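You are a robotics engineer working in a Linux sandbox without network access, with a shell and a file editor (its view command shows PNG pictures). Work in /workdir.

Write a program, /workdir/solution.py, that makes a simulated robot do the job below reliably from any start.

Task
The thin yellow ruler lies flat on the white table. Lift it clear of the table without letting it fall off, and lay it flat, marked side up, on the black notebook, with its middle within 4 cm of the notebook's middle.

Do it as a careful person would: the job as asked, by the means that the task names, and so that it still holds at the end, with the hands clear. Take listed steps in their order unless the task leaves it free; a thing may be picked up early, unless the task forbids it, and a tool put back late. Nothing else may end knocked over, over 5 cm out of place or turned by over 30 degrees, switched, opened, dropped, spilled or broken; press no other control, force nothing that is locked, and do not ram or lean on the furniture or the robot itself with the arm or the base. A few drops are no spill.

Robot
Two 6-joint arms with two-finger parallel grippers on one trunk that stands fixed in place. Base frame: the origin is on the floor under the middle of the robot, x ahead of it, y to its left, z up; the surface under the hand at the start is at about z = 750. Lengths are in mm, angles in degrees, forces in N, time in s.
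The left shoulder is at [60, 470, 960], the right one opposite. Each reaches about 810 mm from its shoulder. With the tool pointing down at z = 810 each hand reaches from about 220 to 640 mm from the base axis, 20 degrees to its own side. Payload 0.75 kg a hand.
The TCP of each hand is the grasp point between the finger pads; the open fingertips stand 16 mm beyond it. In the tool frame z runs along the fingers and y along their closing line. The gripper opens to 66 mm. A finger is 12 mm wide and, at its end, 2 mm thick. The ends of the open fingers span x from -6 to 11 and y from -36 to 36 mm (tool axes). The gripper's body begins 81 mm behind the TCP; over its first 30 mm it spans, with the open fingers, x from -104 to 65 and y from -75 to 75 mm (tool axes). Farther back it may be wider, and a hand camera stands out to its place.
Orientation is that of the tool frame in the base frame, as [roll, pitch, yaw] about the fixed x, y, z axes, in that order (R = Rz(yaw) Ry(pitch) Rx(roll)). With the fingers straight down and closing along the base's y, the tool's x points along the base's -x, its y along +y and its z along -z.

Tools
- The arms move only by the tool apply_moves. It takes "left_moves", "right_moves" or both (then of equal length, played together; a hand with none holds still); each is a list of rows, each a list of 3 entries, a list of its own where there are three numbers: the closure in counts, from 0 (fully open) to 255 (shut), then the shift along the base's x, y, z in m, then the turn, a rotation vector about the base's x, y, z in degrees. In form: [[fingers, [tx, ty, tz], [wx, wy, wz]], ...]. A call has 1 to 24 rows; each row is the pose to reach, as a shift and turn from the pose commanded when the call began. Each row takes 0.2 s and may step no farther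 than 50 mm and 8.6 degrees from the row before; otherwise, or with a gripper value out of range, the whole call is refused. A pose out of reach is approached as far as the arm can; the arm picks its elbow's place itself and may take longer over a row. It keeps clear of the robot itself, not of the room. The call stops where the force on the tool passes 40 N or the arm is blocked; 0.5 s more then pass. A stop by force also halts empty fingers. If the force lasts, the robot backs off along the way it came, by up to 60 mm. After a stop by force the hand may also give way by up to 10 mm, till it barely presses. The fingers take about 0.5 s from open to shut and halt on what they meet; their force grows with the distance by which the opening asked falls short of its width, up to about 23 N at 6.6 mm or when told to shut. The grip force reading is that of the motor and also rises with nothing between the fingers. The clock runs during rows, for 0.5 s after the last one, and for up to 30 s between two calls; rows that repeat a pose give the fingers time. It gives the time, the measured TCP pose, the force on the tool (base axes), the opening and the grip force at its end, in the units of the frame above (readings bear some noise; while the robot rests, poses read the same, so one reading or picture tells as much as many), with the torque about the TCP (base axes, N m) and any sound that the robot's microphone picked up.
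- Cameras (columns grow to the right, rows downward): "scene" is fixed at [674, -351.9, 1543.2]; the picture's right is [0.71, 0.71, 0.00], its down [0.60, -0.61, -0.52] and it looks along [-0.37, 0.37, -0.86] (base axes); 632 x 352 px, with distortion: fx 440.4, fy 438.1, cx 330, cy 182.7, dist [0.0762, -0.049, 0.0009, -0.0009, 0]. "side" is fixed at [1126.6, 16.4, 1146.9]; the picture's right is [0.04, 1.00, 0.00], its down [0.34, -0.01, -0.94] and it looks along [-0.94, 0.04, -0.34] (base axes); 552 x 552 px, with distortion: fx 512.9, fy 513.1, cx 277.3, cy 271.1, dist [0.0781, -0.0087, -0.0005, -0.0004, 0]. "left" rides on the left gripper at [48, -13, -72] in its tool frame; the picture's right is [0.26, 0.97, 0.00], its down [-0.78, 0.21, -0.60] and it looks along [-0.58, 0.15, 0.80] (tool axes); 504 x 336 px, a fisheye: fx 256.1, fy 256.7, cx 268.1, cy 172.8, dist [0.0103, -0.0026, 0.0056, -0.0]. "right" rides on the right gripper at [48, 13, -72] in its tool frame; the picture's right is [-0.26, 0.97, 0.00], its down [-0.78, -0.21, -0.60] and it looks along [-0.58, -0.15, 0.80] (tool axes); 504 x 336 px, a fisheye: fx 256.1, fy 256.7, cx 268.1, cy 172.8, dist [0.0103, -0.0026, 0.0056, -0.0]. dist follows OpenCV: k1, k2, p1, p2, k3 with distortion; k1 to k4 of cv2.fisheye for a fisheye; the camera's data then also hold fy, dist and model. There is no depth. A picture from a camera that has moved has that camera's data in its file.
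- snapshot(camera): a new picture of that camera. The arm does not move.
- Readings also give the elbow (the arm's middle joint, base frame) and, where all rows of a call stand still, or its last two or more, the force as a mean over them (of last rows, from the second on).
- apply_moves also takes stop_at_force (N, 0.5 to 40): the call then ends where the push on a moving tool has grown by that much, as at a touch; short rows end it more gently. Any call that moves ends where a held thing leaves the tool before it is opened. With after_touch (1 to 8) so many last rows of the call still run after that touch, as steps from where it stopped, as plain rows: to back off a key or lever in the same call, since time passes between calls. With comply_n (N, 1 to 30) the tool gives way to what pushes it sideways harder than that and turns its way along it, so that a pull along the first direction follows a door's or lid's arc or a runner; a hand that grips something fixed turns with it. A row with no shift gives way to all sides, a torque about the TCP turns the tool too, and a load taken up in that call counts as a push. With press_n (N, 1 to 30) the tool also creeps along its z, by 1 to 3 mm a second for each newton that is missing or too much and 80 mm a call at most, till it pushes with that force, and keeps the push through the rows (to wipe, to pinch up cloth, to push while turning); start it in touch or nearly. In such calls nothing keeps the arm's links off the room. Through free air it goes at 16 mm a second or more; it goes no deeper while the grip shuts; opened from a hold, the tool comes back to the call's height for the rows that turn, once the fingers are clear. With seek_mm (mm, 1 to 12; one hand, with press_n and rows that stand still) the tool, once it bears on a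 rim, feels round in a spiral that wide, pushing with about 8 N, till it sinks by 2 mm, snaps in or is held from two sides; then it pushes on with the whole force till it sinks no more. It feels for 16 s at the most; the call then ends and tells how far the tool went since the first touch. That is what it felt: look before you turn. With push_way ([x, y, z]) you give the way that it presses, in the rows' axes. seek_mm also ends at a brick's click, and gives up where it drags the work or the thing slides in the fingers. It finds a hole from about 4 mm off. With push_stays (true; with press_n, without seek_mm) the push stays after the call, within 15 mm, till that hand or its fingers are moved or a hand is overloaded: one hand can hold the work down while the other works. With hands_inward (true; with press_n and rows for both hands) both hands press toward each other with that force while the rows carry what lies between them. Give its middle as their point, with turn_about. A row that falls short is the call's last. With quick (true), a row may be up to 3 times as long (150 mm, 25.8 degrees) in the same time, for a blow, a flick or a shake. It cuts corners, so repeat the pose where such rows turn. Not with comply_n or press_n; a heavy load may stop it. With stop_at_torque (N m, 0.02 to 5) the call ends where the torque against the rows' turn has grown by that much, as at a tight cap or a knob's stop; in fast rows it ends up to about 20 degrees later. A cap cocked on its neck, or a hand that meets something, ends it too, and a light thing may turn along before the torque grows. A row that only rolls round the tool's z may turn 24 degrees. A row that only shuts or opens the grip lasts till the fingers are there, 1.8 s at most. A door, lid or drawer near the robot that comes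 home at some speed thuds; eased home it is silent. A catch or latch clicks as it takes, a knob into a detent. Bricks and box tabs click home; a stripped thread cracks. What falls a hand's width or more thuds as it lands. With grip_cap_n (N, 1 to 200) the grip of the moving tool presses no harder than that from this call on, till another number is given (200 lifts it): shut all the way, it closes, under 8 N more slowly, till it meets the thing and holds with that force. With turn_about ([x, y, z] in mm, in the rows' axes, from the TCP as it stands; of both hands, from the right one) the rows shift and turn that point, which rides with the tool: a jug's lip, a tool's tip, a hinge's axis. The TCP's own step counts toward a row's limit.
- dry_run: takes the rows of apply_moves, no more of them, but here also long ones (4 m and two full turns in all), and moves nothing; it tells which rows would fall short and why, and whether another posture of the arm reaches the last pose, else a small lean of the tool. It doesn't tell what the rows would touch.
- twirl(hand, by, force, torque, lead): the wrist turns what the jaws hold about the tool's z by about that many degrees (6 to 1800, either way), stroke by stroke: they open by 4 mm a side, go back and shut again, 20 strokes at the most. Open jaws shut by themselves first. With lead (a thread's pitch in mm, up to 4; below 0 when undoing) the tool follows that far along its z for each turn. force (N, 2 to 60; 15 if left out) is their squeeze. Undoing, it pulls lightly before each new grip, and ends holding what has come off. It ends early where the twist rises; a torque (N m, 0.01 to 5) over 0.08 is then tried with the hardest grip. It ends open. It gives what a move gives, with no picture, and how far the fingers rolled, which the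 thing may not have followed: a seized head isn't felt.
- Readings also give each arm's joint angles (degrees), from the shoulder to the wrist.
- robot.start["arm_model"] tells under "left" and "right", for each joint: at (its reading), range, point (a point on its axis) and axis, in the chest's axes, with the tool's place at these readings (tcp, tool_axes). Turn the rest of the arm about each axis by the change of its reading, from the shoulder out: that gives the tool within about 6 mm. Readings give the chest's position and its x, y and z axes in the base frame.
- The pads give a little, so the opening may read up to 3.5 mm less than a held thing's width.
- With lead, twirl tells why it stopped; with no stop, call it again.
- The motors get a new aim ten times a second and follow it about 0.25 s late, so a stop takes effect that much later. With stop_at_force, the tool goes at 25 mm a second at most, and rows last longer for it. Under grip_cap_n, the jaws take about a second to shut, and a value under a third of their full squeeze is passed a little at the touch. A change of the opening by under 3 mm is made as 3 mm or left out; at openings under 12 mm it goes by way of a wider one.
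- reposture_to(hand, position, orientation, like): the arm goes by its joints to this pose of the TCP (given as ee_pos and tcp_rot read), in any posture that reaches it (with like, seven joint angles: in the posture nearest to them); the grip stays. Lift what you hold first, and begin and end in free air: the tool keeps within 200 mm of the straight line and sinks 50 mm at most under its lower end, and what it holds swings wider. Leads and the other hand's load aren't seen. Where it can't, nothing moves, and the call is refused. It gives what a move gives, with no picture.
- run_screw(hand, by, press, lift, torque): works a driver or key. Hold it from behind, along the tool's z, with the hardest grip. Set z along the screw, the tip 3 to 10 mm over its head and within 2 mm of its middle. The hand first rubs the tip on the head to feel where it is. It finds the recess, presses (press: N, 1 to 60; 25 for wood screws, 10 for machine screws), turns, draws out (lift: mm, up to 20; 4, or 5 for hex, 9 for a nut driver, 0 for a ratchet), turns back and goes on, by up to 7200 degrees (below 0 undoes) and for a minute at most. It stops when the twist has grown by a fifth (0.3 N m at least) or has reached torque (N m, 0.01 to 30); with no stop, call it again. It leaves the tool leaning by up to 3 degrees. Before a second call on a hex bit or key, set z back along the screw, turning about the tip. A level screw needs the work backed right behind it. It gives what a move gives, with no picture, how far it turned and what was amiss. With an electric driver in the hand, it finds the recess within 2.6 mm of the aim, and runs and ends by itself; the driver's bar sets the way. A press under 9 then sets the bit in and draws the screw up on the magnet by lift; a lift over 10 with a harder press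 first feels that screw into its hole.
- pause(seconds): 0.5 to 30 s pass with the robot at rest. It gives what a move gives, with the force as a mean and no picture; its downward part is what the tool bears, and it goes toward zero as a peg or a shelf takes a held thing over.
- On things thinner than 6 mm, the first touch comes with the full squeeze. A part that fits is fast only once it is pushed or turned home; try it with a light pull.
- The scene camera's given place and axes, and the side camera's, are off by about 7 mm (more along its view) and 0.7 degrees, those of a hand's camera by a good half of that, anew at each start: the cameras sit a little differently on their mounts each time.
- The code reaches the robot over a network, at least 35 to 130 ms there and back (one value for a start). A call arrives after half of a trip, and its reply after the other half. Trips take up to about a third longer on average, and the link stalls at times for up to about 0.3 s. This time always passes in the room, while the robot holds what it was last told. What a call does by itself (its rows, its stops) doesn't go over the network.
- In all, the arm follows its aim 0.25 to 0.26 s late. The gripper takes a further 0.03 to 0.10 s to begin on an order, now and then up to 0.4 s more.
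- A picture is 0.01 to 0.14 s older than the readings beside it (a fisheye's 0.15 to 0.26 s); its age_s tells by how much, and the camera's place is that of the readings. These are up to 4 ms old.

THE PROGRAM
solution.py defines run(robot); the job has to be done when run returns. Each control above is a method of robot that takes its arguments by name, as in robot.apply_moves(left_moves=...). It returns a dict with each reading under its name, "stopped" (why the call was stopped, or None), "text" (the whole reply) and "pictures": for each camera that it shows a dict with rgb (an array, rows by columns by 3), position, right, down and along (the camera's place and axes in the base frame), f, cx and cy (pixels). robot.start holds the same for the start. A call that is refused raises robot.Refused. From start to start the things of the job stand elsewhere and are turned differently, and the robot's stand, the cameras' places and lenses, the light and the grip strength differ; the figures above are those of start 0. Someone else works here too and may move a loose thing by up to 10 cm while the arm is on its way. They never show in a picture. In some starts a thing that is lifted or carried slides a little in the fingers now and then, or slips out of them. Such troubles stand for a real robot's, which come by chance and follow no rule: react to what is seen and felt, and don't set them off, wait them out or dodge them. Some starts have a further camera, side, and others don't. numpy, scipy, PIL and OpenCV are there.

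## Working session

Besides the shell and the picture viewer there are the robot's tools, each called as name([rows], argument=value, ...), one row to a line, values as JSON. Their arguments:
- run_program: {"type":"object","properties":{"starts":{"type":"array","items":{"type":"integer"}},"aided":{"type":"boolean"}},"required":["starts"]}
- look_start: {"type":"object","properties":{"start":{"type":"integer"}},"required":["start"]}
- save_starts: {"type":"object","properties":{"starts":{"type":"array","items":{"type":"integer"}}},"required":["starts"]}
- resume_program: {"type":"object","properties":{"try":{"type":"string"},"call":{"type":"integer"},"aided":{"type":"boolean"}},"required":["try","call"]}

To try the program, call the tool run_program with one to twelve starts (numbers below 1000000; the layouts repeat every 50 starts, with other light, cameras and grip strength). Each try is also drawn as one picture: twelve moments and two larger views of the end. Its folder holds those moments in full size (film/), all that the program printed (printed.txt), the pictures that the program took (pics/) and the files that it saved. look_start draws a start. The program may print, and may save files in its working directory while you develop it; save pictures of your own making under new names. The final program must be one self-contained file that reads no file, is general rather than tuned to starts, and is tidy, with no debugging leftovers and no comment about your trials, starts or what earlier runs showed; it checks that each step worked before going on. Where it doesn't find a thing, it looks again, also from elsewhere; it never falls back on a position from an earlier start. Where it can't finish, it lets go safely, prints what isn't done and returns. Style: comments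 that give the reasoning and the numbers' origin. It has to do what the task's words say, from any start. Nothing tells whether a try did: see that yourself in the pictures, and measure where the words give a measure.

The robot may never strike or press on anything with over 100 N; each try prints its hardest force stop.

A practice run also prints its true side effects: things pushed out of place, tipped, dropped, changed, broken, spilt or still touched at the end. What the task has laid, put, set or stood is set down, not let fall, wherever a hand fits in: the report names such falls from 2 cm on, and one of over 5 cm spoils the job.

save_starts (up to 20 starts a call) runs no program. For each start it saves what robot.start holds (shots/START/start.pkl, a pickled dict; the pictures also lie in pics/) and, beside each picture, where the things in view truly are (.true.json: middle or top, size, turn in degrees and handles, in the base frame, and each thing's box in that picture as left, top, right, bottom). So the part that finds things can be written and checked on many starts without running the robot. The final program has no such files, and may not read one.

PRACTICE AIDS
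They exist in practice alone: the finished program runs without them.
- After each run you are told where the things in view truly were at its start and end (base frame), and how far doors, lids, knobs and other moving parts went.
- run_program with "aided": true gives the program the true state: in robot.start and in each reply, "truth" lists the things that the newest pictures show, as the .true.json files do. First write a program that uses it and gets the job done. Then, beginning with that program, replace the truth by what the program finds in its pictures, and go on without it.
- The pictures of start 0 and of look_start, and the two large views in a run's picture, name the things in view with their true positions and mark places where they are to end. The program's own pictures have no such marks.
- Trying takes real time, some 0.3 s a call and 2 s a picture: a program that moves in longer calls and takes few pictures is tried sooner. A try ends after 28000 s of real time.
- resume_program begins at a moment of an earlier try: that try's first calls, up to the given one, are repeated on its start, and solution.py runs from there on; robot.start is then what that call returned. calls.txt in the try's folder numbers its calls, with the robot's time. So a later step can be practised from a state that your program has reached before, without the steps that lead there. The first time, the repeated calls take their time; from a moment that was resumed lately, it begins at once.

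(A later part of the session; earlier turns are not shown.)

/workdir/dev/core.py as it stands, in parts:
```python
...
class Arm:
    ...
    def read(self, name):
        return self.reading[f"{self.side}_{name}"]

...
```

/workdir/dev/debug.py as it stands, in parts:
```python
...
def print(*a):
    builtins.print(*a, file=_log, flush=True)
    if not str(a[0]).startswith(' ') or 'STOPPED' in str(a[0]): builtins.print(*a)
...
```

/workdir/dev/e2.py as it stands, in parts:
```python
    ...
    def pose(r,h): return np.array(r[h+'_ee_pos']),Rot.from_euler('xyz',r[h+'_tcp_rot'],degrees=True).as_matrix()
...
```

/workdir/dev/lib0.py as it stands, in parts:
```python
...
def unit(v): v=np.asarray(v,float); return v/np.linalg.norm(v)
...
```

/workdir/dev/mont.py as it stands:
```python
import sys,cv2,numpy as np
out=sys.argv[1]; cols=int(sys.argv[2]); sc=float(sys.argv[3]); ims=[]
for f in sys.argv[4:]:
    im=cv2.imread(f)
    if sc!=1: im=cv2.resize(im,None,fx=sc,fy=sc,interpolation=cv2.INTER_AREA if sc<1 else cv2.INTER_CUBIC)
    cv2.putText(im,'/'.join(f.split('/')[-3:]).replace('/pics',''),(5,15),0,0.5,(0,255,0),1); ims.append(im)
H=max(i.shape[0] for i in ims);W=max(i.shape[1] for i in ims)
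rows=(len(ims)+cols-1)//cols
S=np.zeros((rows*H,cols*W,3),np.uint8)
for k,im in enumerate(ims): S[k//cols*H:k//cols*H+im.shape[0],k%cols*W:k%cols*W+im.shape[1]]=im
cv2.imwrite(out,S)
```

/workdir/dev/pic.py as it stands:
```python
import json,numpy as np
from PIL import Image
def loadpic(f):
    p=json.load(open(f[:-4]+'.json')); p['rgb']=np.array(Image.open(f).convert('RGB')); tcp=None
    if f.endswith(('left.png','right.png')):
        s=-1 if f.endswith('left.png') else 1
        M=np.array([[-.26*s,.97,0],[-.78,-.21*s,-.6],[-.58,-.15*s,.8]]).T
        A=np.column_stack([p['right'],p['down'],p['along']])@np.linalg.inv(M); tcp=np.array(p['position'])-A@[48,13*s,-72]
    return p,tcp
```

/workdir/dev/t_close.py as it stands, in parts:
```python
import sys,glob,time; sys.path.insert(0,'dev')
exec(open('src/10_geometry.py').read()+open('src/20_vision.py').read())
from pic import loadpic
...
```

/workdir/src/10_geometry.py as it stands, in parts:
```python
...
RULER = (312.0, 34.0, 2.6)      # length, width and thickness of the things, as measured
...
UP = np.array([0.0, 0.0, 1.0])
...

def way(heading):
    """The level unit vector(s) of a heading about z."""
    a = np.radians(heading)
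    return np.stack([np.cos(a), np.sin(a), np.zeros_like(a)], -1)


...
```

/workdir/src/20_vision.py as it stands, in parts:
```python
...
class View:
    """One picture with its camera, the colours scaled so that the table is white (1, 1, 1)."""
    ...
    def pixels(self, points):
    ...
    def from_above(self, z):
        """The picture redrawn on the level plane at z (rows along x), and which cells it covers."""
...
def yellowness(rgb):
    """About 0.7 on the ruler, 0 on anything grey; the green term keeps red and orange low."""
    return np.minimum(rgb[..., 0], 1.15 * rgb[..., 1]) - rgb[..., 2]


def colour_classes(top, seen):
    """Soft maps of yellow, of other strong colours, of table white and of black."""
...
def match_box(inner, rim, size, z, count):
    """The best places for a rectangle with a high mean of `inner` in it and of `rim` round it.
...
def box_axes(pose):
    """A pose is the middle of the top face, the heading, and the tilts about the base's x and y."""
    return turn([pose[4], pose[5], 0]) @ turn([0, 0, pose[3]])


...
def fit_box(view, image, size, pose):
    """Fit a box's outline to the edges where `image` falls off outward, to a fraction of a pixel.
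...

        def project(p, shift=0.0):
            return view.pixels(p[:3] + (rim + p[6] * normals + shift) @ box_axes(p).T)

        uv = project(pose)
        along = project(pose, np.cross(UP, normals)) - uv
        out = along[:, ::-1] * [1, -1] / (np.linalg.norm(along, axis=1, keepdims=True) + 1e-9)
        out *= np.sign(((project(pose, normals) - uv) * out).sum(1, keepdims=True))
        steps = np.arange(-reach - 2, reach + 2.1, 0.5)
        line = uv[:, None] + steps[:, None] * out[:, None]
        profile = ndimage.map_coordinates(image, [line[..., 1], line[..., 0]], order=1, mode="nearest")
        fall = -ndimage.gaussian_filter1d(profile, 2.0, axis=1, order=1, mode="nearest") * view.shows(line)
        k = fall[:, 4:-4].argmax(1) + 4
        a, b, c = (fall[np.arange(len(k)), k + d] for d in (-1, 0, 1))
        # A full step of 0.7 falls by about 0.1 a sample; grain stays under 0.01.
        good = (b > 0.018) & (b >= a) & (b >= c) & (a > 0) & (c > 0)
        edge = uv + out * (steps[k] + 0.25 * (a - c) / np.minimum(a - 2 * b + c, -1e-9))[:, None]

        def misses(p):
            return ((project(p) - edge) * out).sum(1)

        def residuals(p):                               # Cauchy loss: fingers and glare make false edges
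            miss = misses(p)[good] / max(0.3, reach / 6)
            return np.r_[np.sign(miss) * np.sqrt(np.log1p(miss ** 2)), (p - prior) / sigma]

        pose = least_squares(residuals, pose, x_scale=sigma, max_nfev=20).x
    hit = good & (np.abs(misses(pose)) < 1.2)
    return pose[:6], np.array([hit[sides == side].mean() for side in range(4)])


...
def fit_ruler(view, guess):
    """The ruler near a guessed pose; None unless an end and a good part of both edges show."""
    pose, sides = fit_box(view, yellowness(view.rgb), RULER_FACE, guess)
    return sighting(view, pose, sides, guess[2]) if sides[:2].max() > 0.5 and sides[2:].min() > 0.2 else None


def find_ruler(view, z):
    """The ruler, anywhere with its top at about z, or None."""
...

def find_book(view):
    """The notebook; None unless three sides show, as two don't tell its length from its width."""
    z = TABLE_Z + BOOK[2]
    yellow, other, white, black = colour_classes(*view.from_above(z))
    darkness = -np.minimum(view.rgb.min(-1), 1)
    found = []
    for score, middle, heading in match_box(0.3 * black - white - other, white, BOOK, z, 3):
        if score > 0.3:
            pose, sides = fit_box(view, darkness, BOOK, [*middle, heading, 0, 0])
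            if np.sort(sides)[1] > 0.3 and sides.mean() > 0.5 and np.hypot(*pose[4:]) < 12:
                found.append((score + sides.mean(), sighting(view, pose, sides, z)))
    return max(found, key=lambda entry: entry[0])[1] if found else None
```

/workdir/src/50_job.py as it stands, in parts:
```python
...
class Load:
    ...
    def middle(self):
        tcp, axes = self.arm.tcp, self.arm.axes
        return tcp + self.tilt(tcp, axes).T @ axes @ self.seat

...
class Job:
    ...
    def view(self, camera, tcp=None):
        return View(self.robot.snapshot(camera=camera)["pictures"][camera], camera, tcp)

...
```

run_program(starts=[113,120,121,122,123,125,126,127,128,129,130,131])

```text
start 113: the program ran to its end; ended at 98 s after 56 calls; force stops 0; side effects: none; picture: runs/012_start113/film.png
truly, at the start (base frame, mm): ruler middle [390.0, 264.0, 751.0], turned 49.0 degrees; notebook middle [593.0, -98.0, 756.0], turned -174.0 degrees; pencil middle [463.0, 550.0, 754.0], turned 90.0 degrees; top muslin square middle [696.0, 154.0, 757.0], its own corners [[817.0, 53.0, 757.0], [823.0, 268.0, 757.0], [586.0, 266.0, 758.0], [554.0, 24.0, 756.0]], 100% lying open; muslin square middle [695.0, 155.0, 756.0], its own corners [[817.0, 35.0, 753.0], [826.0, 277.0, 761.0], [578.0, 276.0, 754.0], [552.0, 27.0, 756.0]], 100% lying open; muslin square middle [699.0, 157.0, 754.0], its own corners [[833.0, 35.0, 753.0], [832.0, 287.0, 753.0], [571.0, 279.0, 752.0], [553.0, 23.0, 752.0]], 100% lying open; muslin square middle [702.0, 162.0, 751.0], its own corners [[849.0, 50.0, 751.0], [837.0, 277.0, 751.0], [573.0, 290.0, 751.0], [543.0, 29.0, 752.0]], 100% lying open; muslin square middle [706.0, 157.0, 755.0], its own corners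 [[832.0, 49.0, 755.0], [849.0, 269.0, 755.0], [583.0, 288.0, 754.0], [552.0, 19.0, 752.0]], 100% lying open; muslin square middle [706.0, 161.0, 753.0], its own corners [[845.0, 42.0, 752.0], [834.0, 289.0, 752.0], [582.0, 290.0, 753.0], [555.0, 20.0, 752.0]], 100% lying open; muslin square middle [710.0, 165.0, 753.0], its own corners [[843.0, 50.0, 753.0], [849.0, 279.0, 751.0], [599.0, 290.0, 753.0], [541.0, 38.0, 751.0]], 100% lying open; muslin square middle [709.0, 161.0, 750.0], its own corners [[853.0, 42.0, 750.0], [845.0, 285.0, 750.0], [584.0, 290.0, 750.0], [547.0, 22.0, 751.0]], 100% lying open; muslin square middle [712.0, 157.0, 752.0], its own corners [[842.0, 37.0, 752.0], [852.0, 282.0, 750.0], [593.0, 286.0, 752.0], [556.0, 20.0, 751.0]], 100% lying open
truly, at the end (base frame, mm): ruler middle [605.0, -105.0, 764.0], turned 40.0 degrees; notebook middle [594.0, -99.0, 756.0], turned -174.0 degrees; pencil middle [463.0, 550.0, 754.0], turned 90.0 degrees
Done: the ruler lies on the notebook.

start 120: the program ran to its end; ended at 89 s after 50 calls; force stops 0; side effects: none; picture: runs/012_start120/film.png
truly, at the start (base frame, mm): ruler middle [404.0, 221.0, 751.0], turned 116.0 degrees; notebook middle [476.0, -78.0, 756.0], turned 176.0 degrees; top muslin square middle [696.0, 204.0, 757.0], its own corners [[817.0, 103.0, 757.0], [823.0, 318.0, 757.0], [586.0, 316.0, 758.0], [554.0, 74.0, 756.0]], 100% lying open; muslin square middle [695.0, 205.0, 756.0], its own corners [[817.0, 85.0, 753.0], [826.0, 327.0, 761.0], [578.0, 326.0, 754.0], [552.0, 77.0, 756.0]], 100% lying open; muslin square middle [699.0, 207.0, 754.0], its own corners [[833.0, 85.0, 753.0], [832.0, 337.0, 753.0], [571.0, 329.0, 752.0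], [553.0, 73.0, 752.0]], 100% lying open; pencil middle [370.0, 554.0, 754.0], turned 90.0 degrees; muslin square middle [702.0, 212.0, 751.0], its own corners [[849.0, 100.0, 751.0], [837.0, 327.0, 751.0], [573.0, 340.0, 751.0], [543.0, 79.0, 752.0]], 100% lying open; muslin square middle [706.0, 207.0, 755.0], its own corners [[832.0, 99.0, 755.0], [849.0, 319.0, 755.0], [583.0, 338.0, 754.0], [552.0, 69.0, 752.0]], 100% lying open; muslin square middle [706.0, 211.0, 753.0], its own corners [[845.0, 92.0, 752.0], [834.0, 339.0, 752.0], [582.0, 340.0, 753.0], [555.0, 70.0, 752.0]], 100% lying open; muslin square middle [710.0, 215.0, 753.0], its own corners [[843.0, 100.0, 753.0], [849.0, 329.0, 751.0], [599.0, 340.0, 753.0], [541.0, 88.0, 751.0]], 100% lying open; muslin square middle [709.0, 211.0, 750.0], its own corners [[853.0, 92.0, 750.0], [845.0, 335.0, 750.0], [584.0, 340.0, 750.0], [547.0, 72.0, 751.0]], 100% lying open; muslin square middle [712.0, 207.0, 752.0], its own corners [[842.0, 87.0, 752.0], [852.0, 332.0, 750.0], [593.0, 336.0, 752.0], [556.0, 70.0, 751.0]], 100% lying open
truly, at the end (base frame, mm): ruler middle [466.0, -70.0, 764.0], turned 82.0 degrees; notebook middle [476.0, -78.0, 756.0], turned 176.0 degrees; pencil middle [370.0, 554.0, 754.0], turned 90.0 degrees
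Done: the ruler lies on the notebook.

start 121: the program ran to its end; ended at 47 s after 27 calls; force stops 0; side effects: none; picture: runs/012_start121/film.png
truly, at the start (base frame, mm): ruler middle [314.0, 272.0, 751.0], turned 137.0 degrees; notebook middle [396.0, 2.0, 756.0], turned -4.0 degrees; pencil middle [398.0, 550.0, 754.0], turned 90.0 degrees; muslin square middle [645.0, 155.0, 756.0], its own corners [[767.0, 35.0, 753.0], [776.0, 277.0, 761.0], [528.0, 276.0, 754.0], [502.0, 27.0, 756.0]], 100% lying open; top muslin square middle [646.0, 154.0, 757.0], its own corners [[767.0, 53.0, 757.0], [773.0, 268.0, 757.0], [536.0, 266.0, 758.0], [504.0, 24.0, 756.0]], 100% lying open; muslin square middle [652.0, 162.0, 751.0], its own corners [[799.0, 50.0, 751.0], [787.0, 277.0, 751.0], [523.0, 290.0, 751.0], [493.0, 29.0, 752.0]], 100% lying open; muslin square middle [649.0, 157.0, 754.0], its own corners [[783.0, 35.0, 753.0], [782.0, 287.0, 753.0], [521.0, 279.0, 752.0], [503.0, 23.0, 752.0]], 100% lying open; muslin square middle [656.0, 157.0, 755.0], its own corners [[782.0, 49.0, 755.0], [799.0, 269.0, 755.0], [533.0, 288.0, 754.0], [502.0, 19.0, 752.0]], 100% lying open; muslin square middle [660.0, 165.0, 753.0], its own corners [[793.0, 50.0, 753.0], [799.0, 279.0, 751.0], [549.0, 290.0, 753.0], [491.0, 38.0, 751.0]], 100% lying open; muslin square middle [656.0, 161.0, 753.0], its own corners [[795.0, 42.0, 752.0], [784.0, 289.0, 752.0], [532.0, 290.0, 753.0], [505.0, 20.0, 752.0]], 100% lying open; muslin square middle [659.0, 161.0, 750.0], its own corners [[803.0, 42.0, 750.0], [795.0, 285.0, 750.0], [534.0, 290.0, 750.0], [497.0, 22.0, 751.0]], 100% lying open; muslin square middle [662.0, 157.0, 752.0], its own corners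 [[792.0, 37.0, 752.0], [802.0, 282.0, 750.0], [543.0, 286.0, 752.0], [506.0, 20.0, 751.0]], 100% lying open; pressed napkin middle [795.0, 475.0, 757.0], its own corners [[813.0, 319.0, 758.0], [962.0, 483.0, 755.0], [764.0, 628.0, 758.0], [640.0, 468.0, 758.0]], 100% lying open; pressed napkin middle [799.0, 477.0, 756.0], its own corners [[819.0, 314.0, 756.0], [947.0, 504.0, 756.0], [783.0, 632.0, 755.0], [635.0, 459.0, 755.0]], 100% lying open; specked napkin middle [801.0, 471.0, 759.0], its own corners [[830.0, 335.0, 759.0], [962.0, 479.0, 755.0], [782.0, 632.0, 757.0], [652.0, 463.0, 760.0]], 100% lying open; pressed napkin middle [803.0, 476.0, 754.0], its own corners [[825.0, 316.0, 754.0], [921.0, 533.0, 755.0], [787.0, 634.0, 754.0], [634.0, 451.0, 754.0]], 100% lying open
truly, at the end (base frame, mm): ruler middle [392.0, -2.0, 764.0], turned 89.0 degrees; notebook middle [394.0, 2.0, 756.0], turned -4.0 degrees; pencil middle [398.0, 550.0, 754.0], turned 90.0 degrees
Done: the ruler lies on the notebook.

start 122: the program ran to its end; ended at 90 s after 55 calls; force stops 0; side effects: none; picture: runs/012_start122/film.png
truly, at the start (base frame, mm): ruler middle [374.0, 146.0, 751.0], turned 76.0 degrees; notebook middle [417.0, -270.0, 756.0], turned -177.0 degrees; top muslin square middle [696.0, 54.0, 757.0], its own corners [[817.0, -47.0, 757.0], [823.0, 168.0, 757.0], [586.0, 166.0, 758.0], [554.0, -76.0, 756.0]], 100% lying open; muslin square middle [695.0, 55.0, 756.0], its own corners [[817.0, -65.0, 753.0], [826.0, 177.0, 761.0], [578.0, 176.0, 754.0], [552.0, -73.0, 756.0]], 100% lying open; muslin square middle [699.0, 57.0, 754.0], its own corners [[833.0, -65.0, 753.0], [832.0, 187.0, 753.0], [571.0, 179.0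, 752.0], [553.0, -77.0, 752.0]], 100% lying open; muslin square middle [702.0, 62.0, 751.0], its own corners [[849.0, -50.0, 751.0], [837.0, 177.0, 751.0], [573.0, 190.0, 751.0], [543.0, -71.0, 752.0]], 100% lying open; muslin square middle [706.0, 57.0, 755.0], its own corners [[832.0, -51.0, 755.0], [849.0, 169.0, 755.0], [583.0, 188.0, 754.0], [552.0, -81.0, 752.0]], 100% lying open; muslin square middle [706.0, 61.0, 753.0], its own corners [[845.0, -58.0, 752.0], [834.0, 189.0, 752.0], [582.0, 190.0, 753.0], [555.0, -80.0, 752.0]], 100% lying open; muslin square middle [710.0, 65.0, 753.0], its own corners [[843.0, -50.0, 753.0], [849.0, 179.0, 751.0], [599.0, 190.0, 753.0], [541.0, -62.0, 751.0]], 100% lying open; muslin square middle [709.0, 61.0, 750.0], its own corners [[853.0, -58.0, 750.0], [845.0, 185.0, 750.0], [584.0, 190.0, 750.0], [547.0, -78.0, 751.0]], 100% lying open; muslin square middle [712.0, 57.0, 752.0], its own corners [[842.0, -63.0, 752.0], [852.0, 182.0, 750.0], [593.0, 186.0, 752.0], [556.0, -80.0, 751.0]], 100% lying open; pencil middle [291.0, 450.0, 754.0], turned 90.0 degrees
truly, at the end (base frame, mm): ruler middle [410.0, -274.0, 764.0], turned 93.0 degrees; notebook middle [418.0, -270.0, 756.0], turned -177.0 degrees; pencil middle [291.0, 450.0, 754.0], turned 90.0 degrees
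Done: the ruler lies on the notebook.

start 123: the program ran to its end; ended at 97 s after 56 calls; force stops 0; side effects: none; picture: runs/012_start123/film.png
truly, at the start (base frame, mm): ruler middle [406.0, 141.0, 751.0], turned 112.0 degrees; notebook middle [427.0, -139.0, 756.0], turned -78.0 degrees; top muslin square middle [646.0, 104.0, 757.0], its own corners [[767.0, 4.0, 757.0], [773.0, 218.0, 757.0], [536.0, 216.0, 758.0], [504.0, -26.0, 756.0]], 100% lying open; muslin square middle [645.0, 105.0, 756.0], its own corners [[767.0, -15.0, 753.0], [776.0, 227.0, 761.0], [528.0, 226.0, 754.0], [502.0, -22.0, 756.0]], 100% lying open; pencil middle [320.0, 417.0, 754.0], turned 90.0 degrees; muslin square middle [649.0, 107.0, 754.0], its own corners [[783.0, -14.0, 753.0], [781.0, 237.0, 753.0], [521.0, 230.0, 752.0], [503.0, -26.0, 752.0]], 100% lying open; muslin square middle [652.0, 113.0, 751.0], its own corners [[799.0, 1.0, 751.0], [787.0, 228.0, 751.0], [523.0, 240.0, 751.0], [493.0, -21.0, 752.0]], 100% lying open; muslin square middle [656.0, 107.0, 755.0], its own corners [[782.0, -1.0, 755.0], [798.0, 219.0, 755.0], [533.0, 239.0, 754.0], [502.0, -31.0, 752.0]], 100% lying open; muslin square middle [656.0, 111.0, 753.0], its own corners [[795.0, -8.0, 752.0], [784.0, 239.0, 752.0], [532.0, 240.0, 753.0], [505.0, -30.0, 752.0]], 100% lying open; muslin square middle [660.0, 115.0, 753.0], its own corners [[793.0, 0.0, 753.0], [799.0, 229.0, 751.0], [549.0, 240.0, 753.0], [491.0, -12.0, 751.0]], 100% lying open; muslin square middle [659.0, 111.0, 750.0], its own corners [[803.0, -7.0, 750.0], [795.0, 236.0, 750.0], [534.0, 240.0, 750.0], [497.0, -27.0, 751.0]], 100% lying open; muslin square middle [662.0, 107.0, 752.0],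 its own corners [[792.0, -12.0, 752.0], [802.0, 232.0, 750.0], [543.0, 236.0, 752.0], [506.0, -30.0, 751.0]], 100% lying open
truly, at the end (base frame, mm): ruler middle [432.0, -149.0, 764.0], turned 13.0 degrees; notebook middle [428.0, -142.0, 756.0], turned -78.0 degrees; pencil middle [320.0, 417.0, 754.0], turned 90.0 degrees
Done: the ruler lies on the notebook.

start 125: the program ran to its end; ended at 138 s after 79 calls; force stops 0; side effects: none; picture: runs/012_start125/film.png
truly, at the start (base frame, mm): ruler middle [454.0, 180.0, 751.0], turned 91.0 degrees; notebook middle [669.0, -141.0, 756.0], turned 144.0 degrees; top muslin square middle [746.0, 154.0, 757.0], its own corners [[867.0, 53.0, 757.0], [873.0, 268.0, 757.0], [636.0, 266.0, 758.0], [604.0, 24.0, 756.0]], 100% lying open; muslin square middle [745.0, 155.0, 756.0], its own corners [[867.0, 35.0, 753.0], [876.0, 277.0, 761.0], [628.0, 276.0, 754.0], [602.0, 27.0, 756.0]], 100% lying open; muslin square middle [749.0, 157.0, 754.0], its own corners [[883.0, 35.0, 753.0], [882.0, 287.0, 753.0], [621.0, 279.0, 752.0], [603.0, 23.0, 752.0]], 100% lying open; muslin square middle [752.0, 162.0, 751.0], its own corners [[899.0, 50.0, 751.0], [887.0, 277.0, 751.0], [623.0, 290.0, 751.0], [593.0, 29.0, 752.0]], 100% lying open; muslin square middle [756.0, 157.0, 755.0], its own corners [[882.0, 49.0, 755.0], [899.0, 269.0, 755.0], [633.0, 288.0, 754.0], [602.0, 19.0, 752.0]], 100% lying open; muslin square middle [756.0, 161.0, 753.0], its own corners [[895.0, 42.0, 752.0], [884.0, 289.0, 752.0], [632.0, 290.0, 753.0], [605.0, 20.0, 752.0]], 100% lying open; muslin square middle [760.0, 165.0, 753.0], its own corners [[893.0, 50.0, 753.0], [899.0, 279.0, 751.0],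 [649.0, 290.0, 753.0], [591.0, 38.0, 751.0]], 100% lying open; muslin square middle [759.0, 161.0, 750.0], its own corners [[903.0, 42.0, 750.0], [895.0, 285.0, 750.0], [634.0, 290.0, 750.0], [597.0, 22.0, 751.0]], 100% lying open; muslin square middle [762.0, 157.0, 752.0], its own corners [[892.0, 37.0, 752.0], [902.0, 282.0, 750.0], [643.0, 286.0, 752.0], [606.0, 20.0, 751.0]], 100% lying open
truly, at the end (base frame, mm): ruler middle [670.0, -139.0, 764.0], turned 37.0 degrees; notebook middle [669.0, -141.0, 756.0], turned 144.0 degrees; pencil middle [502.0, 550.0, 754.0], turned 90.0 degrees
Trouble: the ruler doesn't lie where this grasp was planned for
Trouble: the ruler doesn't lie where this grasp was planned for
Done: the ruler lies on the notebook.

start 126: the program ran to its end; ended at 88 s after 51 calls; force stops 0; side effects: none; picture: runs/012_start126/film.png
truly, at the start (base frame, mm): ruler middle [393.0, 64.0, 751.0], turned 131.0 degrees; notebook middle [464.0, -211.0, 756.0], turned -58.0 degrees; top muslin square middle [696.0, 104.0, 757.0], its own corners [[817.0, 3.0, 757.0], [823.0, 218.0, 757.0], [586.0, 216.0, 758.0], [554.0, -26.0, 756.0]], 100% lying open; muslin square middle [695.0, 105.0, 756.0], its own corners [[817.0, -15.0, 753.0], [826.0, 227.0, 761.0], [578.0, 226.0, 754.0], [552.0, -23.0, 756.0]], 100% lying open; muslin square middle [699.0, 107.0, 754.0], its own corners [[833.0, -15.0, 753.0], [832.0, 237.0, 753.0], [571.0, 229.0, 752.0], [553.0, -27.0, 752.0]], 100% lying open; muslin square middle [706.0, 107.0, 755.0], its own corners [[832.0, -1.0, 755.0], [849.0, 219.0, 755.0], [583.0, 238.0, 754.0], [552.0, -31.0, 752.0]], 100% lying open; muslin square middle [702.0, 112.0, 751.0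], its own corners [[849.0, 0.0, 751.0], [837.0, 227.0, 751.0], [573.0, 240.0, 751.0], [543.0, -21.0, 752.0]], 100% lying open; muslin square middle [706.0, 111.0, 753.0], its own corners [[845.0, -8.0, 752.0], [834.0, 239.0, 752.0], [582.0, 240.0, 753.0], [555.0, -30.0, 752.0]], 100% lying open; muslin square middle [710.0, 115.0, 753.0], its own corners [[843.0, 0.0, 753.0], [849.0, 229.0, 751.0], [599.0, 240.0, 753.0], [541.0, -12.0, 751.0]], 100% lying open; muslin square middle [712.0, 107.0, 752.0], its own corners [[842.0, -13.0, 752.0], [852.0, 232.0, 750.0], [593.0, 236.0, 752.0], [556.0, -30.0, 751.0]], 100% lying open
truly, at the end (base frame, mm): ruler middle [461.0, -211.0, 764.0], turned 23.0 degrees; notebook middle [465.0, -213.0, 756.0], turned -58.0 degrees; pencil middle [333.0, 500.0, 754.0], turned 90.0 degrees
Done: the ruler lies on the notebook.

start 127: the program ran to its end; ended at 100 s after 58 calls; force stops 0; side effects: none; picture: runs/012_start127/film.png
truly, at the start (base frame, mm): ruler middle [538.0, 159.0, 751.0], turned 89.0 degrees; notebook middle [413.0, -160.0, 756.0], turned 75.0 degrees; pencil middle [420.0, 494.0, 754.0], turned 90.0 degrees
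truly, at the end (base frame, mm): ruler middle [419.0, -164.0, 764.0], turned 170.0 degrees; notebook middle [413.0, -161.0, 756.0], turned 75.0 degrees; pencil middle [420.0, 494.0, 754.0], turned 90.0 degrees
Done: the ruler lies on the notebook.

start 128: the program ran to its end; ended at 90 s after 51 calls; force stops 0; side effects: none; picture: runs/012_start128/film.png
truly, at the start (base frame, mm): ruler middle [434.0, 244.0, 751.0], turned -81.0 degrees; notebook middle [490.0, -129.0, 756.0], turned 18.0 degrees; top muslin square middle [696.0, 154.0, 757.0], its own corners [[817.0, 53.0, 757.0], [823.0, 268.0, 757.0], [586.0, 266.0, 758.0], [554.0, 24.0, 756.0]], 100% lying open; muslin square middle [695.0, 155.0, 756.0], its own corners [[817.0, 35.0, 753.0], [826.0, 277.0, 761.0], [578.0, 276.0, 754.0], [552.0, 27.0, 756.0]], 100% lying open; muslin square middle [699.0, 157.0, 754.0], its own corners [[833.0, 35.0, 753.0], [832.0, 287.0, 753.0], [571.0, 279.0, 752.0], [553.0, 23.0, 752.0]], 100% lying open; muslin square middle [706.0, 157.0, 755.0], its own corners [[832.0, 49.0, 755.0], [849.0, 269.0, 755.0], [583.0, 288.0, 754.0], [552.0, 19.0, 752.0]], 100% lying open; muslin square middle [702.0, 162.0, 751.0], its own corners [[849.0, 50.0, 751.0], [837.0, 277.0, 751.0], [573.0, 290.0, 751.0], [543.0, 29.0, 752.0]], 100% lying open; muslin square middle [706.0, 161.0, 753.0], its own corners [[845.0, 42.0, 752.0], [834.0, 289.0, 752.0], [582.0, 290.0, 753.0], [555.0, 20.0, 752.0]], 100% lying open; muslin square middle [712.0, 157.0, 752.0], its own corners [[842.0, 37.0, 752.0], [852.0, 282.0, 750.0], [593.0, 286.0, 752.0], [556.0, 20.0, 751.0]], 100% lying open; muslin square middle [709.0, 161.0, 750.0], its own corners [[853.0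, 42.0, 750.0], [845.0, 285.0, 750.0], [584.0, 290.0, 750.0], [547.0, 22.0, 751.0]], 100% lying open; muslin square middle [710.0, 165.0, 753.0], its own corners [[843.0, 50.0, 753.0], [849.0, 279.0, 751.0], [599.0, 290.0, 753.0], [541.0, 38.0, 751.0]], 100% lying open
truly, at the end (base frame, mm): ruler middle [483.0, -134.0, 764.0], turned -63.0 degrees; notebook middle [487.0, -130.0, 756.0], turned 18.0 degrees; pencil middle [370.0, 514.0, 754.0], turned 90.0 degrees
Done: the ruler lies on the notebook.

start 129: the program ran to its end; ended at 52 s after 33 calls; force stops 0; side effects: none; picture: runs/012_start129/film.png
truly, at the start (base frame, mm): ruler middle [401.0, 112.0, 751.0], turned 53.0 degrees; notebook middle [453.0, -151.0, 756.0], turned 165.0 degrees; pencil middle [420.0, 465.0, 754.0], turned 90.0 degrees; top muslin square middle [746.0, 154.0, 757.0], its own corners [[867.0, 53.0, 757.0], [873.0, 268.0, 757.0], [636.0, 266.0, 758.0], [604.0, 24.0, 756.0]], 100% lying open; muslin square middle [745.0, 155.0, 756.0], its own corners [[867.0, 35.0, 753.0], [876.0, 277.0, 761.0], [628.0, 276.0, 754.0], [602.0, 27.0, 756.0]], 100% lying open; muslin square middle [749.0, 157.0, 754.0], its own corners [[883.0, 35.0, 753.0], [882.0, 287.0, 753.0], [621.0, 279.0, 752.0], [603.0, 23.0, 752.0]], 100% lying open; muslin square middle [752.0, 162.0, 751.0], its own corners [[899.0, 50.0, 751.0], [887.0, 277.0, 751.0], [623.0, 290.0, 751.0], [593.0, 29.0, 752.0]], 100% lying open; muslin square middle [756.0, 157.0, 755.0], its own corners [[882.0, 49.0, 755.0], [899.0, 269.0, 755.0], [633.0, 288.0, 754.0], [602.0, 19.0, 752.0]], 100% lying open; muslin square middle [756.0, 161.0, 753.0], its own corners [[895.0, 42.0,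 752.0], [884.0, 289.0, 752.0], [632.0, 290.0, 753.0], [605.0, 20.0, 752.0]], 100% lying open; muslin square middle [760.0, 165.0, 753.0], its own corners [[893.0, 50.0, 753.0], [899.0, 279.0, 751.0], [649.0, 290.0, 753.0], [591.0, 38.0, 751.0]], 100% lying open
truly, at the end (base frame, mm): ruler middle [448.0, -153.0, 764.0], turned 66.0 degrees; notebook middle [455.0, -152.0, 756.0], turned 165.0 degrees; pencil middle [420.0, 465.0, 754.0], turned 90.0 degrees
Done: the ruler lies on the notebook.

start 130: the program ran to its end; ended at 52 s after 30 calls; force stops 0; side effects: none; picture: runs/012_start130/film.png
truly, at the start (base frame, mm): ruler middle [399.0, 240.0, 751.0], turned -110.0 degrees; notebook middle [366.0, -73.0, 756.0], turned 21.0 degrees; muslin square middle [645.0, 205.0, 756.0], its own corners [[767.0, 85.0, 753.0], [776.0, 327.0, 761.0], [528.0, 326.0, 754.0], [502.0, 77.0, 756.0]], 100% lying open; top muslin square middle [646.0, 204.0, 757.0], its own corners [[767.0, 103.0, 757.0], [773.0, 318.0, 757.0], [536.0, 316.0, 758.0], [504.0, 74.0, 756.0]], 100% lying open; muslin square middle [649.0, 207.0, 754.0], its own corners [[783.0, 85.0, 753.0], [782.0, 337.0, 753.0], [521.0, 329.0, 752.0], [503.0, 73.0, 752.0]], 100% lying open; muslin square middle [652.0, 212.0, 751.0], its own corners [[799.0, 100.0, 751.0], [787.0, 327.0, 751.0], [523.0, 340.0, 751.0], [493.0, 79.0, 752.0]], 100% lying open; muslin square middle [656.0, 207.0, 755.0], its own corners [[782.0, 99.0, 755.0], [799.0, 319.0, 755.0], [533.0, 338.0, 754.0], [502.0, 69.0, 752.0]], 100% lying open; muslin square middle [660.0, 215.0, 753.0], its own corners [[793.0, 100.0, 753.0], [799.0, 329.0, 751.0], [549.0, 340.0, 753.0], [491.0,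 88.0, 751.0]], 100% lying open; muslin square middle [656.0, 211.0, 753.0], its own corners [[795.0, 92.0, 752.0], [784.0, 339.0, 752.0], [532.0, 340.0, 753.0], [505.0, 70.0, 752.0]], 100% lying open; muslin square middle [662.0, 207.0, 752.0], its own corners [[792.0, 87.0, 752.0], [802.0, 332.0, 750.0], [543.0, 336.0, 752.0], [506.0, 70.0, 751.0]], 100% lying open; pencil middle [399.0, 600.0, 754.0], turned 90.0 degrees; pressed napkin middle [795.0, 525.0, 757.0], its own corners [[813.0, 369.0, 758.0], [962.0, 533.0, 755.0], [764.0, 678.0, 758.0], [640.0, 518.0, 758.0]], 100% lying open; specked napkin middle [801.0, 521.0, 759.0], its own corners [[830.0, 385.0, 759.0], [962.0, 529.0, 755.0], [782.0, 682.0, 757.0], [652.0, 513.0, 760.0]], 100% lying open; pressed napkin middle [799.0, 527.0, 756.0], its own corners [[819.0, 364.0, 756.0], [947.0, 554.0, 756.0], [783.0, 682.0, 755.0], [635.0, 509.0, 755.0]], 100% lying open; pressed napkin middle [803.0, 526.0, 754.0], its own corners [[825.0, 366.0, 754.0], [921.0, 583.0, 755.0], [787.0, 684.0, 754.0], [634.0, 501.0, 754.0]], 100% lying open
truly, at the end (base frame, mm): ruler middle [354.0, -78.0, 764.0], turned -72.0 degrees; notebook middle [364.0, -73.0, 756.0], turned 21.0 degrees; pencil middle [399.0, 600.0, 754.0], turned 90.0 degrees
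Done: the ruler lies on the notebook.

start 131: the program ran to its end; ended at 93 s after 54 calls; force stops 0; side effects: none; picture: runs/012_start131/film.png
truly, at the start (base frame, mm): ruler middle [412.0, 205.0, 751.0], turned 70.0 degrees; notebook middle [494.0, -187.0, 756.0], turned -161.0 degrees; top muslin square middle [646.0, 104.0, 757.0], its own corners [[767.0, 3.0, 757.0], [773.0, 218.0, 757.0], [536.0, 216.0, 758.0], [504.0, -26.0, 756.0]], 100% lying open; muslin square middle [645.0, 105.0, 756.0], its own corners [[767.0, -15.0, 753.0], [776.0, 227.0, 761.0], [528.0, 226.0, 754.0], [502.0, -23.0, 756.0]], 100% lying open; muslin square middle [649.0, 107.0, 754.0], its own corners [[783.0, -15.0, 753.0], [782.0, 237.0, 753.0], [521.0, 229.0, 752.0], [503.0, -27.0, 752.0]], 100% lying open; muslin square middle [652.0, 112.0, 751.0], its own corners [[799.0, 0.0, 751.0], [787.0, 227.0, 751.0], [523.0, 240.0, 751.0], [493.0, -21.0, 752.0]], 100% lying open; muslin square middle [656.0, 107.0, 755.0], its own corners [[782.0, -1.0, 755.0], [799.0, 219.0, 755.0], [533.0, 238.0, 754.0], [502.0, -31.0, 752.0]], 100% lying open; muslin square middle [656.0, 111.0, 753.0], its own corners [[795.0, -8.0, 752.0], [784.0, 239.0, 752.0], [532.0, 240.0, 753.0], [505.0, -30.0, 752.0]], 100% lying open; muslin square middle [660.0, 115.0, 753.0], its own corners [[793.0, 0.0, 753.0], [799.0, 229.0, 751.0], [549.0, 240.0, 753.0], [491.0, -12.0, 751.0]], 100% lying open; muslin square middle [659.0, 111.0, 750.0], its own corners [[803.0, -8.0, 750.0], [795.0, 235.0, 750.0], [534.0, 240.0, 750.0], [497.0, -28.0, 751.0]], 100% lying open; muslin square middle [662.0, 107.0, 752.0], its own corners [[792.0, -13.0, 752.0], [802.0, 232.0, 750.0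], [543.0, 236.0, 752.0], [506.0, -30.0, 751.0]], 100% lying open; pencil middle [405.0, 500.0, 754.0], turned 90.0 degrees
truly, at the end (base frame, mm): ruler middle [490.0, -179.0, 764.0], turned 108.0 degrees; notebook middle [498.0, -185.0, 756.0], turned -161.0 degrees; pencil middle [405.0, 500.0, 754.0], turned 90.0 degrees
Done: the ruler lies on the notebook.
```

```bash
cd /workdir; grep -vE "carried|opening" runs/012_start125/log.txt | cut -c1-130 | head -32
```

```text
  ruler scene [457.3 160.6 752.6] h91.7 tilt[-0.6 -0. ] [9 9 9 9]  
  book  scene [ 673.4 -157.7  763. ] h54.4 tilt[-0.9  0.5] [9 9 9 8] 
 plan left lean 0 short 0 h 92 -> [420.   80.  752.6] 70.0 stop
  ruler left [458.9 175.4 748.9] h84.4 tilt[ 6.5 -3.3] [9 0 7 6] tcp [454.6 167.9 829.6] 
  ruler left [482.6 315.1 719.8] h83.9 tilt[ 5.6 -3.1] [9 0 9 9] tcp [458.6 178.6 802.3] 
  ruler scene [463.8 256.4 719.8] h91.8 tilt[ 0.2 -0.4] [0 9 6 5]  
  book  scene [ 673.4 -157.7  763. ] h54.4 tilt[-0.9  0.6] [9 9 9 8] 
Trouble: the ruler doesn't lie where this grasp was planned for
  ruler scene [465.1 231.1 752.6] h91.8 tilt[-0.4 -0.3] [9 9 9 9]  
  book  scene [ 673.4 -157.7  763. ] h54.3 tilt[-0.9  0.5] [9 9 9 8] 
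 plan left lean 0 short 0 h 92 -> [438.8  98.7 752.6] 80.0 stop
  ruler left [459.6 248.3 751.6] h83.6 tilt[ 7.  -1.8] [9 0 6 5] tcp [479.7 294.1 828.7] 
  ruler scene [465.2 231.8 751.6] h91.7 tilt[-0.4 -0.3] [9 9 9 9]  
  book  scene [ 673.4 -157.7  763. ] h54.4 tilt[-0.9  0.5] [9 9 9 8] 
Trouble: the ruler doesn't lie where this grasp was planned for
  ruler scene [465.2 231.1 752.6] h91.7 tilt[-0.4 -0.3] [9 9 9 9]  
  book  scene [ 673.5 -157.7  763. ] h54.4 tilt[-0.9  0.6] [9 9 9 8] 
 plan left lean 0 short 0 h -88 -> [414.4  76.5 752.6] -90.0 stop
  ruler left [461.1 255.1 750.9] h83.6 tilt[ 6.9 -1.7] [0 9 6 6] tcp [455.3 247.6 827.3] 
  ruler left [462.7 253.8 752.7] h83.4 tilt[ 6.6 -2. ] [0 9 6 6] tcp [461.2 252.2 804.4] 
  ruler left [461.9 253.1 751.8] h83.0 tilt[ 6.4 -1.9] [0 9 6 6] tcp [459.7 251.6 776.2] 
  touch True [776.2 764.9 764.9] expected 765.2 drift 0.0 F [1.7, -0.3, 9.1]
  ruler scene [460.3 231.4 789.1] h91.1 tilt[-0.5  0. ] [0 9 4 4]  
  book  scene [ 673.4 -157.7  763. ] h54.3 tilt[-0.9  0.5] [9 9 9 8] 
 plan left lean 0 short 0 h -97 -> [419.3  81.8 752.6] -100.0 stop
  ruler scene [419.4  62.8 783.3] h86.7 tilt[-0.4 -0.2] [0 9 3 6]  
  book  scene [ 673.5 -157.7  763. ] h54.4 tilt[-0.9  0.6] [9 9 9 8] 
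  touch True [774.3 763.4 763.4] expected 765.7 drift 0.3 F [3.9, -4.5, 8.0]
  ruler scene [418.9  61.6 752.6] h87.6 tilt[-0.6 -0.4] [9 9 9 9]  
  book  scene [ 673.4 -157.7  763. ] h54.3 tilt[-0.9  0.5] [9 9 9 8] 
 plan right lean 35 short 25 h 88 -> [ 672.  -139.1  763. ] 40.0 final
  ruler right [413.3  77.2 758.4] h89.3 tilt[-0.5 -0. ] [9 0 6 6] tcp [412.6  49.2 826.9] 
```

```bash
cd /workdir; P=runs/012_start125/pics; ls $P | grep png | head -12 | tr '\n' ' '; python3 dev/mont.py view/a.png 3 0.8 $(ls $P/*left.png | sed -n 2,4p)
```

```text
000_left.png 000_right.png 000_scene.png 000_side.png 004_scene.png 008_left.png 013_left.png 014_scene.png 021_scene.png 024_left.png 025_scene.png 031_scene.png 
```

View /workdir/view/a.png

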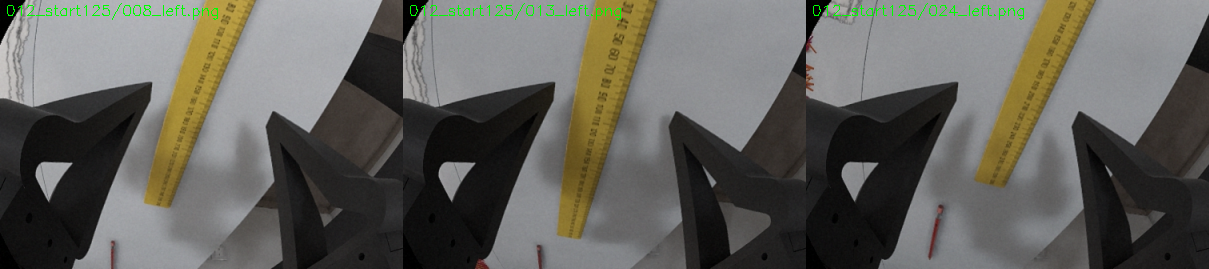

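```bash
cd /workdir; cat > dev/t_dbg.py <<'E'
import sys; sys.path.insert(0,'dev')
src=''.join(open('src/'+f).read() for f in('10_geometry.py','20_vision.py'))
src=src.replace("        pose = least_squares(residuals, pose, x_scale=sigma, max_nfev=20).x\n","        pose = least_squares(residuals, pose, x_scale=sigma, max_nfev=20).x; print(reach,pose,[int(good[sides==s].sum()) for s in range(4)])\n")
exec(src); from pic import loadpic
np.set_printoptions(precision=1,suppress=True,linewidth=200)
for f in sys.argv[1:]:
    p,tcp=loadpic(f); v=View(p,'x',tcp)
    y,o,w,_=colour_classes(*v.from_above(752.6)); print(match_box(y-o-.7*w,-(y+2*o),RULER,752.6,2))
    r=find_ruler(v,752.6); print(r and r[:4])
E
python3 dev/t_dbg.py runs/012_start125/pics/013_left.png; cat dev/t_close.py
```

```text
[(np.float32(0.9426271), array([484. , 312. , 752.6]), np.float64(84.0)), (np.float32(0.86030245), array([480. , 260. , 752.6]), np.float64(84.0))]
20 [485.  311.3 754.5  83.9   0.8  -0.7   0.5] [24, 5, 80, 80]
10 [485.3 312.5 751.2  83.9   1.6  -1.5   1.2] [24, 4, 80, 80]
5 [485.8 316.1 745.3  83.8   2.9  -2.3   2.4] [24, 4, 80, 80]
2.5 [486.4 321.5 736.5  83.9   5.2  -2.9   4. ] [24, 3, 80, 80]
2 [486.6 322.4 734.9  83.9   5.6  -3.1   4.3] [24, 2, 80, 80]
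(array([482.6, 315.1, 719.8]), np.float64(83.91265285892399), array([486.6, 322.4, 734.9,  83.9,   5.6,  -3.1]), array([1. , 0.1, 1. , 1. ]))
import sys,glob,time; sys.path.insert(0,'dev')
exec(open('src/10_geometry.py').read()+open('src/20_vision.py').read())
from pic import loadpic
np.set_printoptions(precision=1,suppress=True,linewidth=200)
for f in sys.argv[1:]:
    p,tcp=loadpic(f); v=View(p,'x',tcp); r=find_ruler(v,752.6)
    print(f[5:],tcp, None if r is None else f'{r.middle} {r.pose[3:]} {(r.sides*100).astype(int)}')
```

```bash
cd /workdir; cp src/20_vision.py /tmp/v_old.py; python3 - <<'E'
f='src/20_vision.py'; s=open(f).read()
i0=s.index("        def project(p, shift=0.0):"); i1=s.index("        steps = np.arange(-reach")
s=s[:i0]+'''        def sight_lines(p):
            """The rays to the points, and the outward normals of the planes through camera and edges."""
            axes = box_axes(p)
            rays = unit(p[:3] + (rim + p[6] * normals) @ axes.T - view.place)
            return rays, unit(np.cross(rays, np.cross(UP, normals) @ axes.T))

        rays, across = sight_lines(pose)
        uv = view.pixels(view.place + 1000 * rays)
        out = view.pixels(view.place + 1000 * rays + across) - uv
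        per_radian, out = 1000 * np.linalg.norm(out, axis=1), unit(out)
'''+s[i1:]
s=s.replace('''        edge = uv + out * (steps[k] + 0.25 * (a - c) / np.minimum(a - 2 * b + c, -1e-9))[:, None]
''','''        edge = steps[k] + 0.25 * (a - c) / np.minimum(a - 2 * b + c, -1e-9)
''').replace("            return ((project(p) - edge) * out).sum(1)\n","            return edge + per_radian * (sight_lines(p)[1] * rays).sum(1)\n")
open(f,'w').write(s)
f='src/10_geometry.py'; s=open(f).read()
s=s.replace('''def way(heading):''','''def unit(vectors):
    return vectors / (np.linalg.norm(vectors, axis=-1, keepdims=True) + 1e-12)


def way(heading):''');open(f,'w').write(s)
E
python3 dev/t_dbg.py runs/012_start125/pics/013_left.png
cat > dev/t_basin.py <<'E'
import sys,glob; sys.path.insert(0,'dev')
from pic import loadpic
import numpy as np
def mod(v):
    g={}; exec(open('src/10_geometry.py').read()+open(v).read(),g); return g
O,N=mod('/tmp/v_old.py'),mod('src/20_vision.py')
rng=np.random.default_rng(0); res=[]
fs=[f for f in sorted(glob.glob('runs/012*/pics/*t.png')) if '000_' not in f]
for f in fs:
    p,tcp=loadpic(f); v=N['View'](p,'x',tcp); a=O['find_ruler'](v,752.6); b=N['find_ruler'](v,752.6)
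    if not(a and b): print(f,a is None,b is None); continue
    g=np.r_[b.pose[:2],752.6,b.heading,0,0]; g[:3]+=N['way'](b.heading)*rng.choice([-50,50])
    e=[]
    for M in(O,N):
        c=M['fit_ruler'](v,g); e.append(np.nan if c is None else np.linalg.norm(c.middle-b.middle))
    res.append([np.linalg.norm(a.middle-b.middle),np.abs(a.pose[4:]-b.pose[4:]).max(),b.middle[2],*e])
r=np.array(res); np.set_printoptions(precision=1,suppress=True)
print(len(r)); print(np.nanpercentile(r,[0,50,90,100],axis=0)); print('nan',np.isnan(r).sum(0),'>10',(r[:,3:]>10).sum(0))
E
python3 dev/t_basin.py; python3 dev/t_det.py scene,side 0 50 | tail -8
```

```text
[(np.float32(0.9426271), array([484. , 312. , 752.6]), np.float64(84.0)), (np.float32(0.86030245), array([480. , 260. , 752.6]), np.float64(84.0))]
20 [485.  311.4 754.7  83.9   0.7  -1.    0.5] [24, 5, 80, 80]
10 [485.3 312.6 750.9  83.9   1.6  -1.5   1.3] [24, 4, 80, 80]
5 [485.9 316.6 744.4  83.9   3.2  -2.2   2.5] [24, 4, 80, 80]
2.5 [486.5 321.6 736.2  83.9   5.3  -2.9   4. ] [24, 2, 80, 80]
2 [486.6 322.4 734.8  83.9   5.6  -3.1   4.3] [24, 2, 80, 80]
(array([482.6, 315.1, 719.7]), np.float64(83.91188643442491), array([486.6, 322.4, 734.8,  83.9,   5.6,  -3.1]), array([1. , 0.1, 1. , 1. ]))
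66
[[  0.    0.  719.7   0.3   0.3]
 [  0.    0.  753.4   0.6   0.6]
 [  0.1   0.  759.6   1.5   1.5]
 [  0.1   0.  764.5   2.7   2.8]]
nan [ 0  0  0 38 38] >10 [0 0]
scene notebook missed []
  err pct50/90/max [ 9.22 17.49 31.79] yaw [0.55 1.3  3.54] score min/10/50 [0.67 0.78 0.95]
side ruler missed []
  err pct50/90/max [ 9.53 21.27 34.55] yaw [0.69 1.82 3.19] score min/10/50 [0.64 0.98 1.  ]
side notebook missed [1, 22, 42, 48]
  err pct50/90/max [ 7.71 22.46 37.84] yaw [0.51 1.68 5.17] score min/10/50 [0.64 0.77 0.94]
   BAD 0 38 -3 0.96 [0.96 1.   0.93 0.95] [3.03 1.64]
   BAD 46 36 1 0.77 [0.32 1.   0.88 0.9 ] [-0.53 -0.04]
```

```bash
cd /workdir; cat > dev/t_swell.py <<'E'
import sys,glob; sys.path.insert(0,'dev')
from pic import loadpic
import numpy as np
def mod(close):
    src=open('src/10_geometry.py').read()+open('src/20_vision.py').read()
    src=src.replace("    hit = good &","    SW.append(pose[6])\n    hit = good &")
    if close: src=src.replace("fit_box(view, yellowness(view.rgb),",f"fit_box(view, ndimage.grey_closing(yellowness(view.rgb), {close}),")
    g={'SW':[]}; exec(src,g); return g
A,B=mod(0),mod(5); np.set_printoptions(precision=2,suppress=True)
res=[]
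for f in sorted(glob.glob('runs/012*/pics/*t.png')):
    if '000_' in f: continue
    p,tcp=loadpic(f); v=A['View'](p,'x',tcp); a=A['find_ruler'](v,752.6); b=B['find_ruler'](v,752.6)
    res.append([A['SW'][-1],B['SW'][-1],*(b.middle-a.middle),*(b.pose[4:]-a.pose[4:])])
    if np.abs(res[-1]).max()>4: print(f,np.array(res[-1]))
print(np.percentile(res,[0,5,50,95,100],axis=0))
res=[]
for f in sorted(glob.glob('runs/012*/pics/00[0-9]_s*.png')):
    p,tcp=loadpic(f); v=A['View'](p,'x',tcp); a=A['find_ruler'](v,752.6); s=A['SW'][-1]; b=A['find_book'](v)
    res.append([s])
print(np.percentile(res,[0,5,50,95,100],axis=0).T)
E
python3 dev/t_swell.py
```

```text
runs/012_start125/pics/013_left.png [  4.29   0.13  -7.09 -69.63  30.27   0.51  -0.4 ]
[[ -0.08  -0.08  -7.09 -69.63  -0.3   -0.06  -0.4 ]
 [ -0.06  -0.06  -0.06  -0.2   -0.18  -0.04  -0.05]
 [  0.02   0.02   0.04   0.05  -0.08  -0.    -0.01]
 [  0.09   0.09   0.21   0.37  -0.02   0.05   0.08]
 [  4.29   0.13   0.34   0.45  30.27   0.51   0.11]]
[[-0.36 -0.12  0.33  0.56  0.66]]
```

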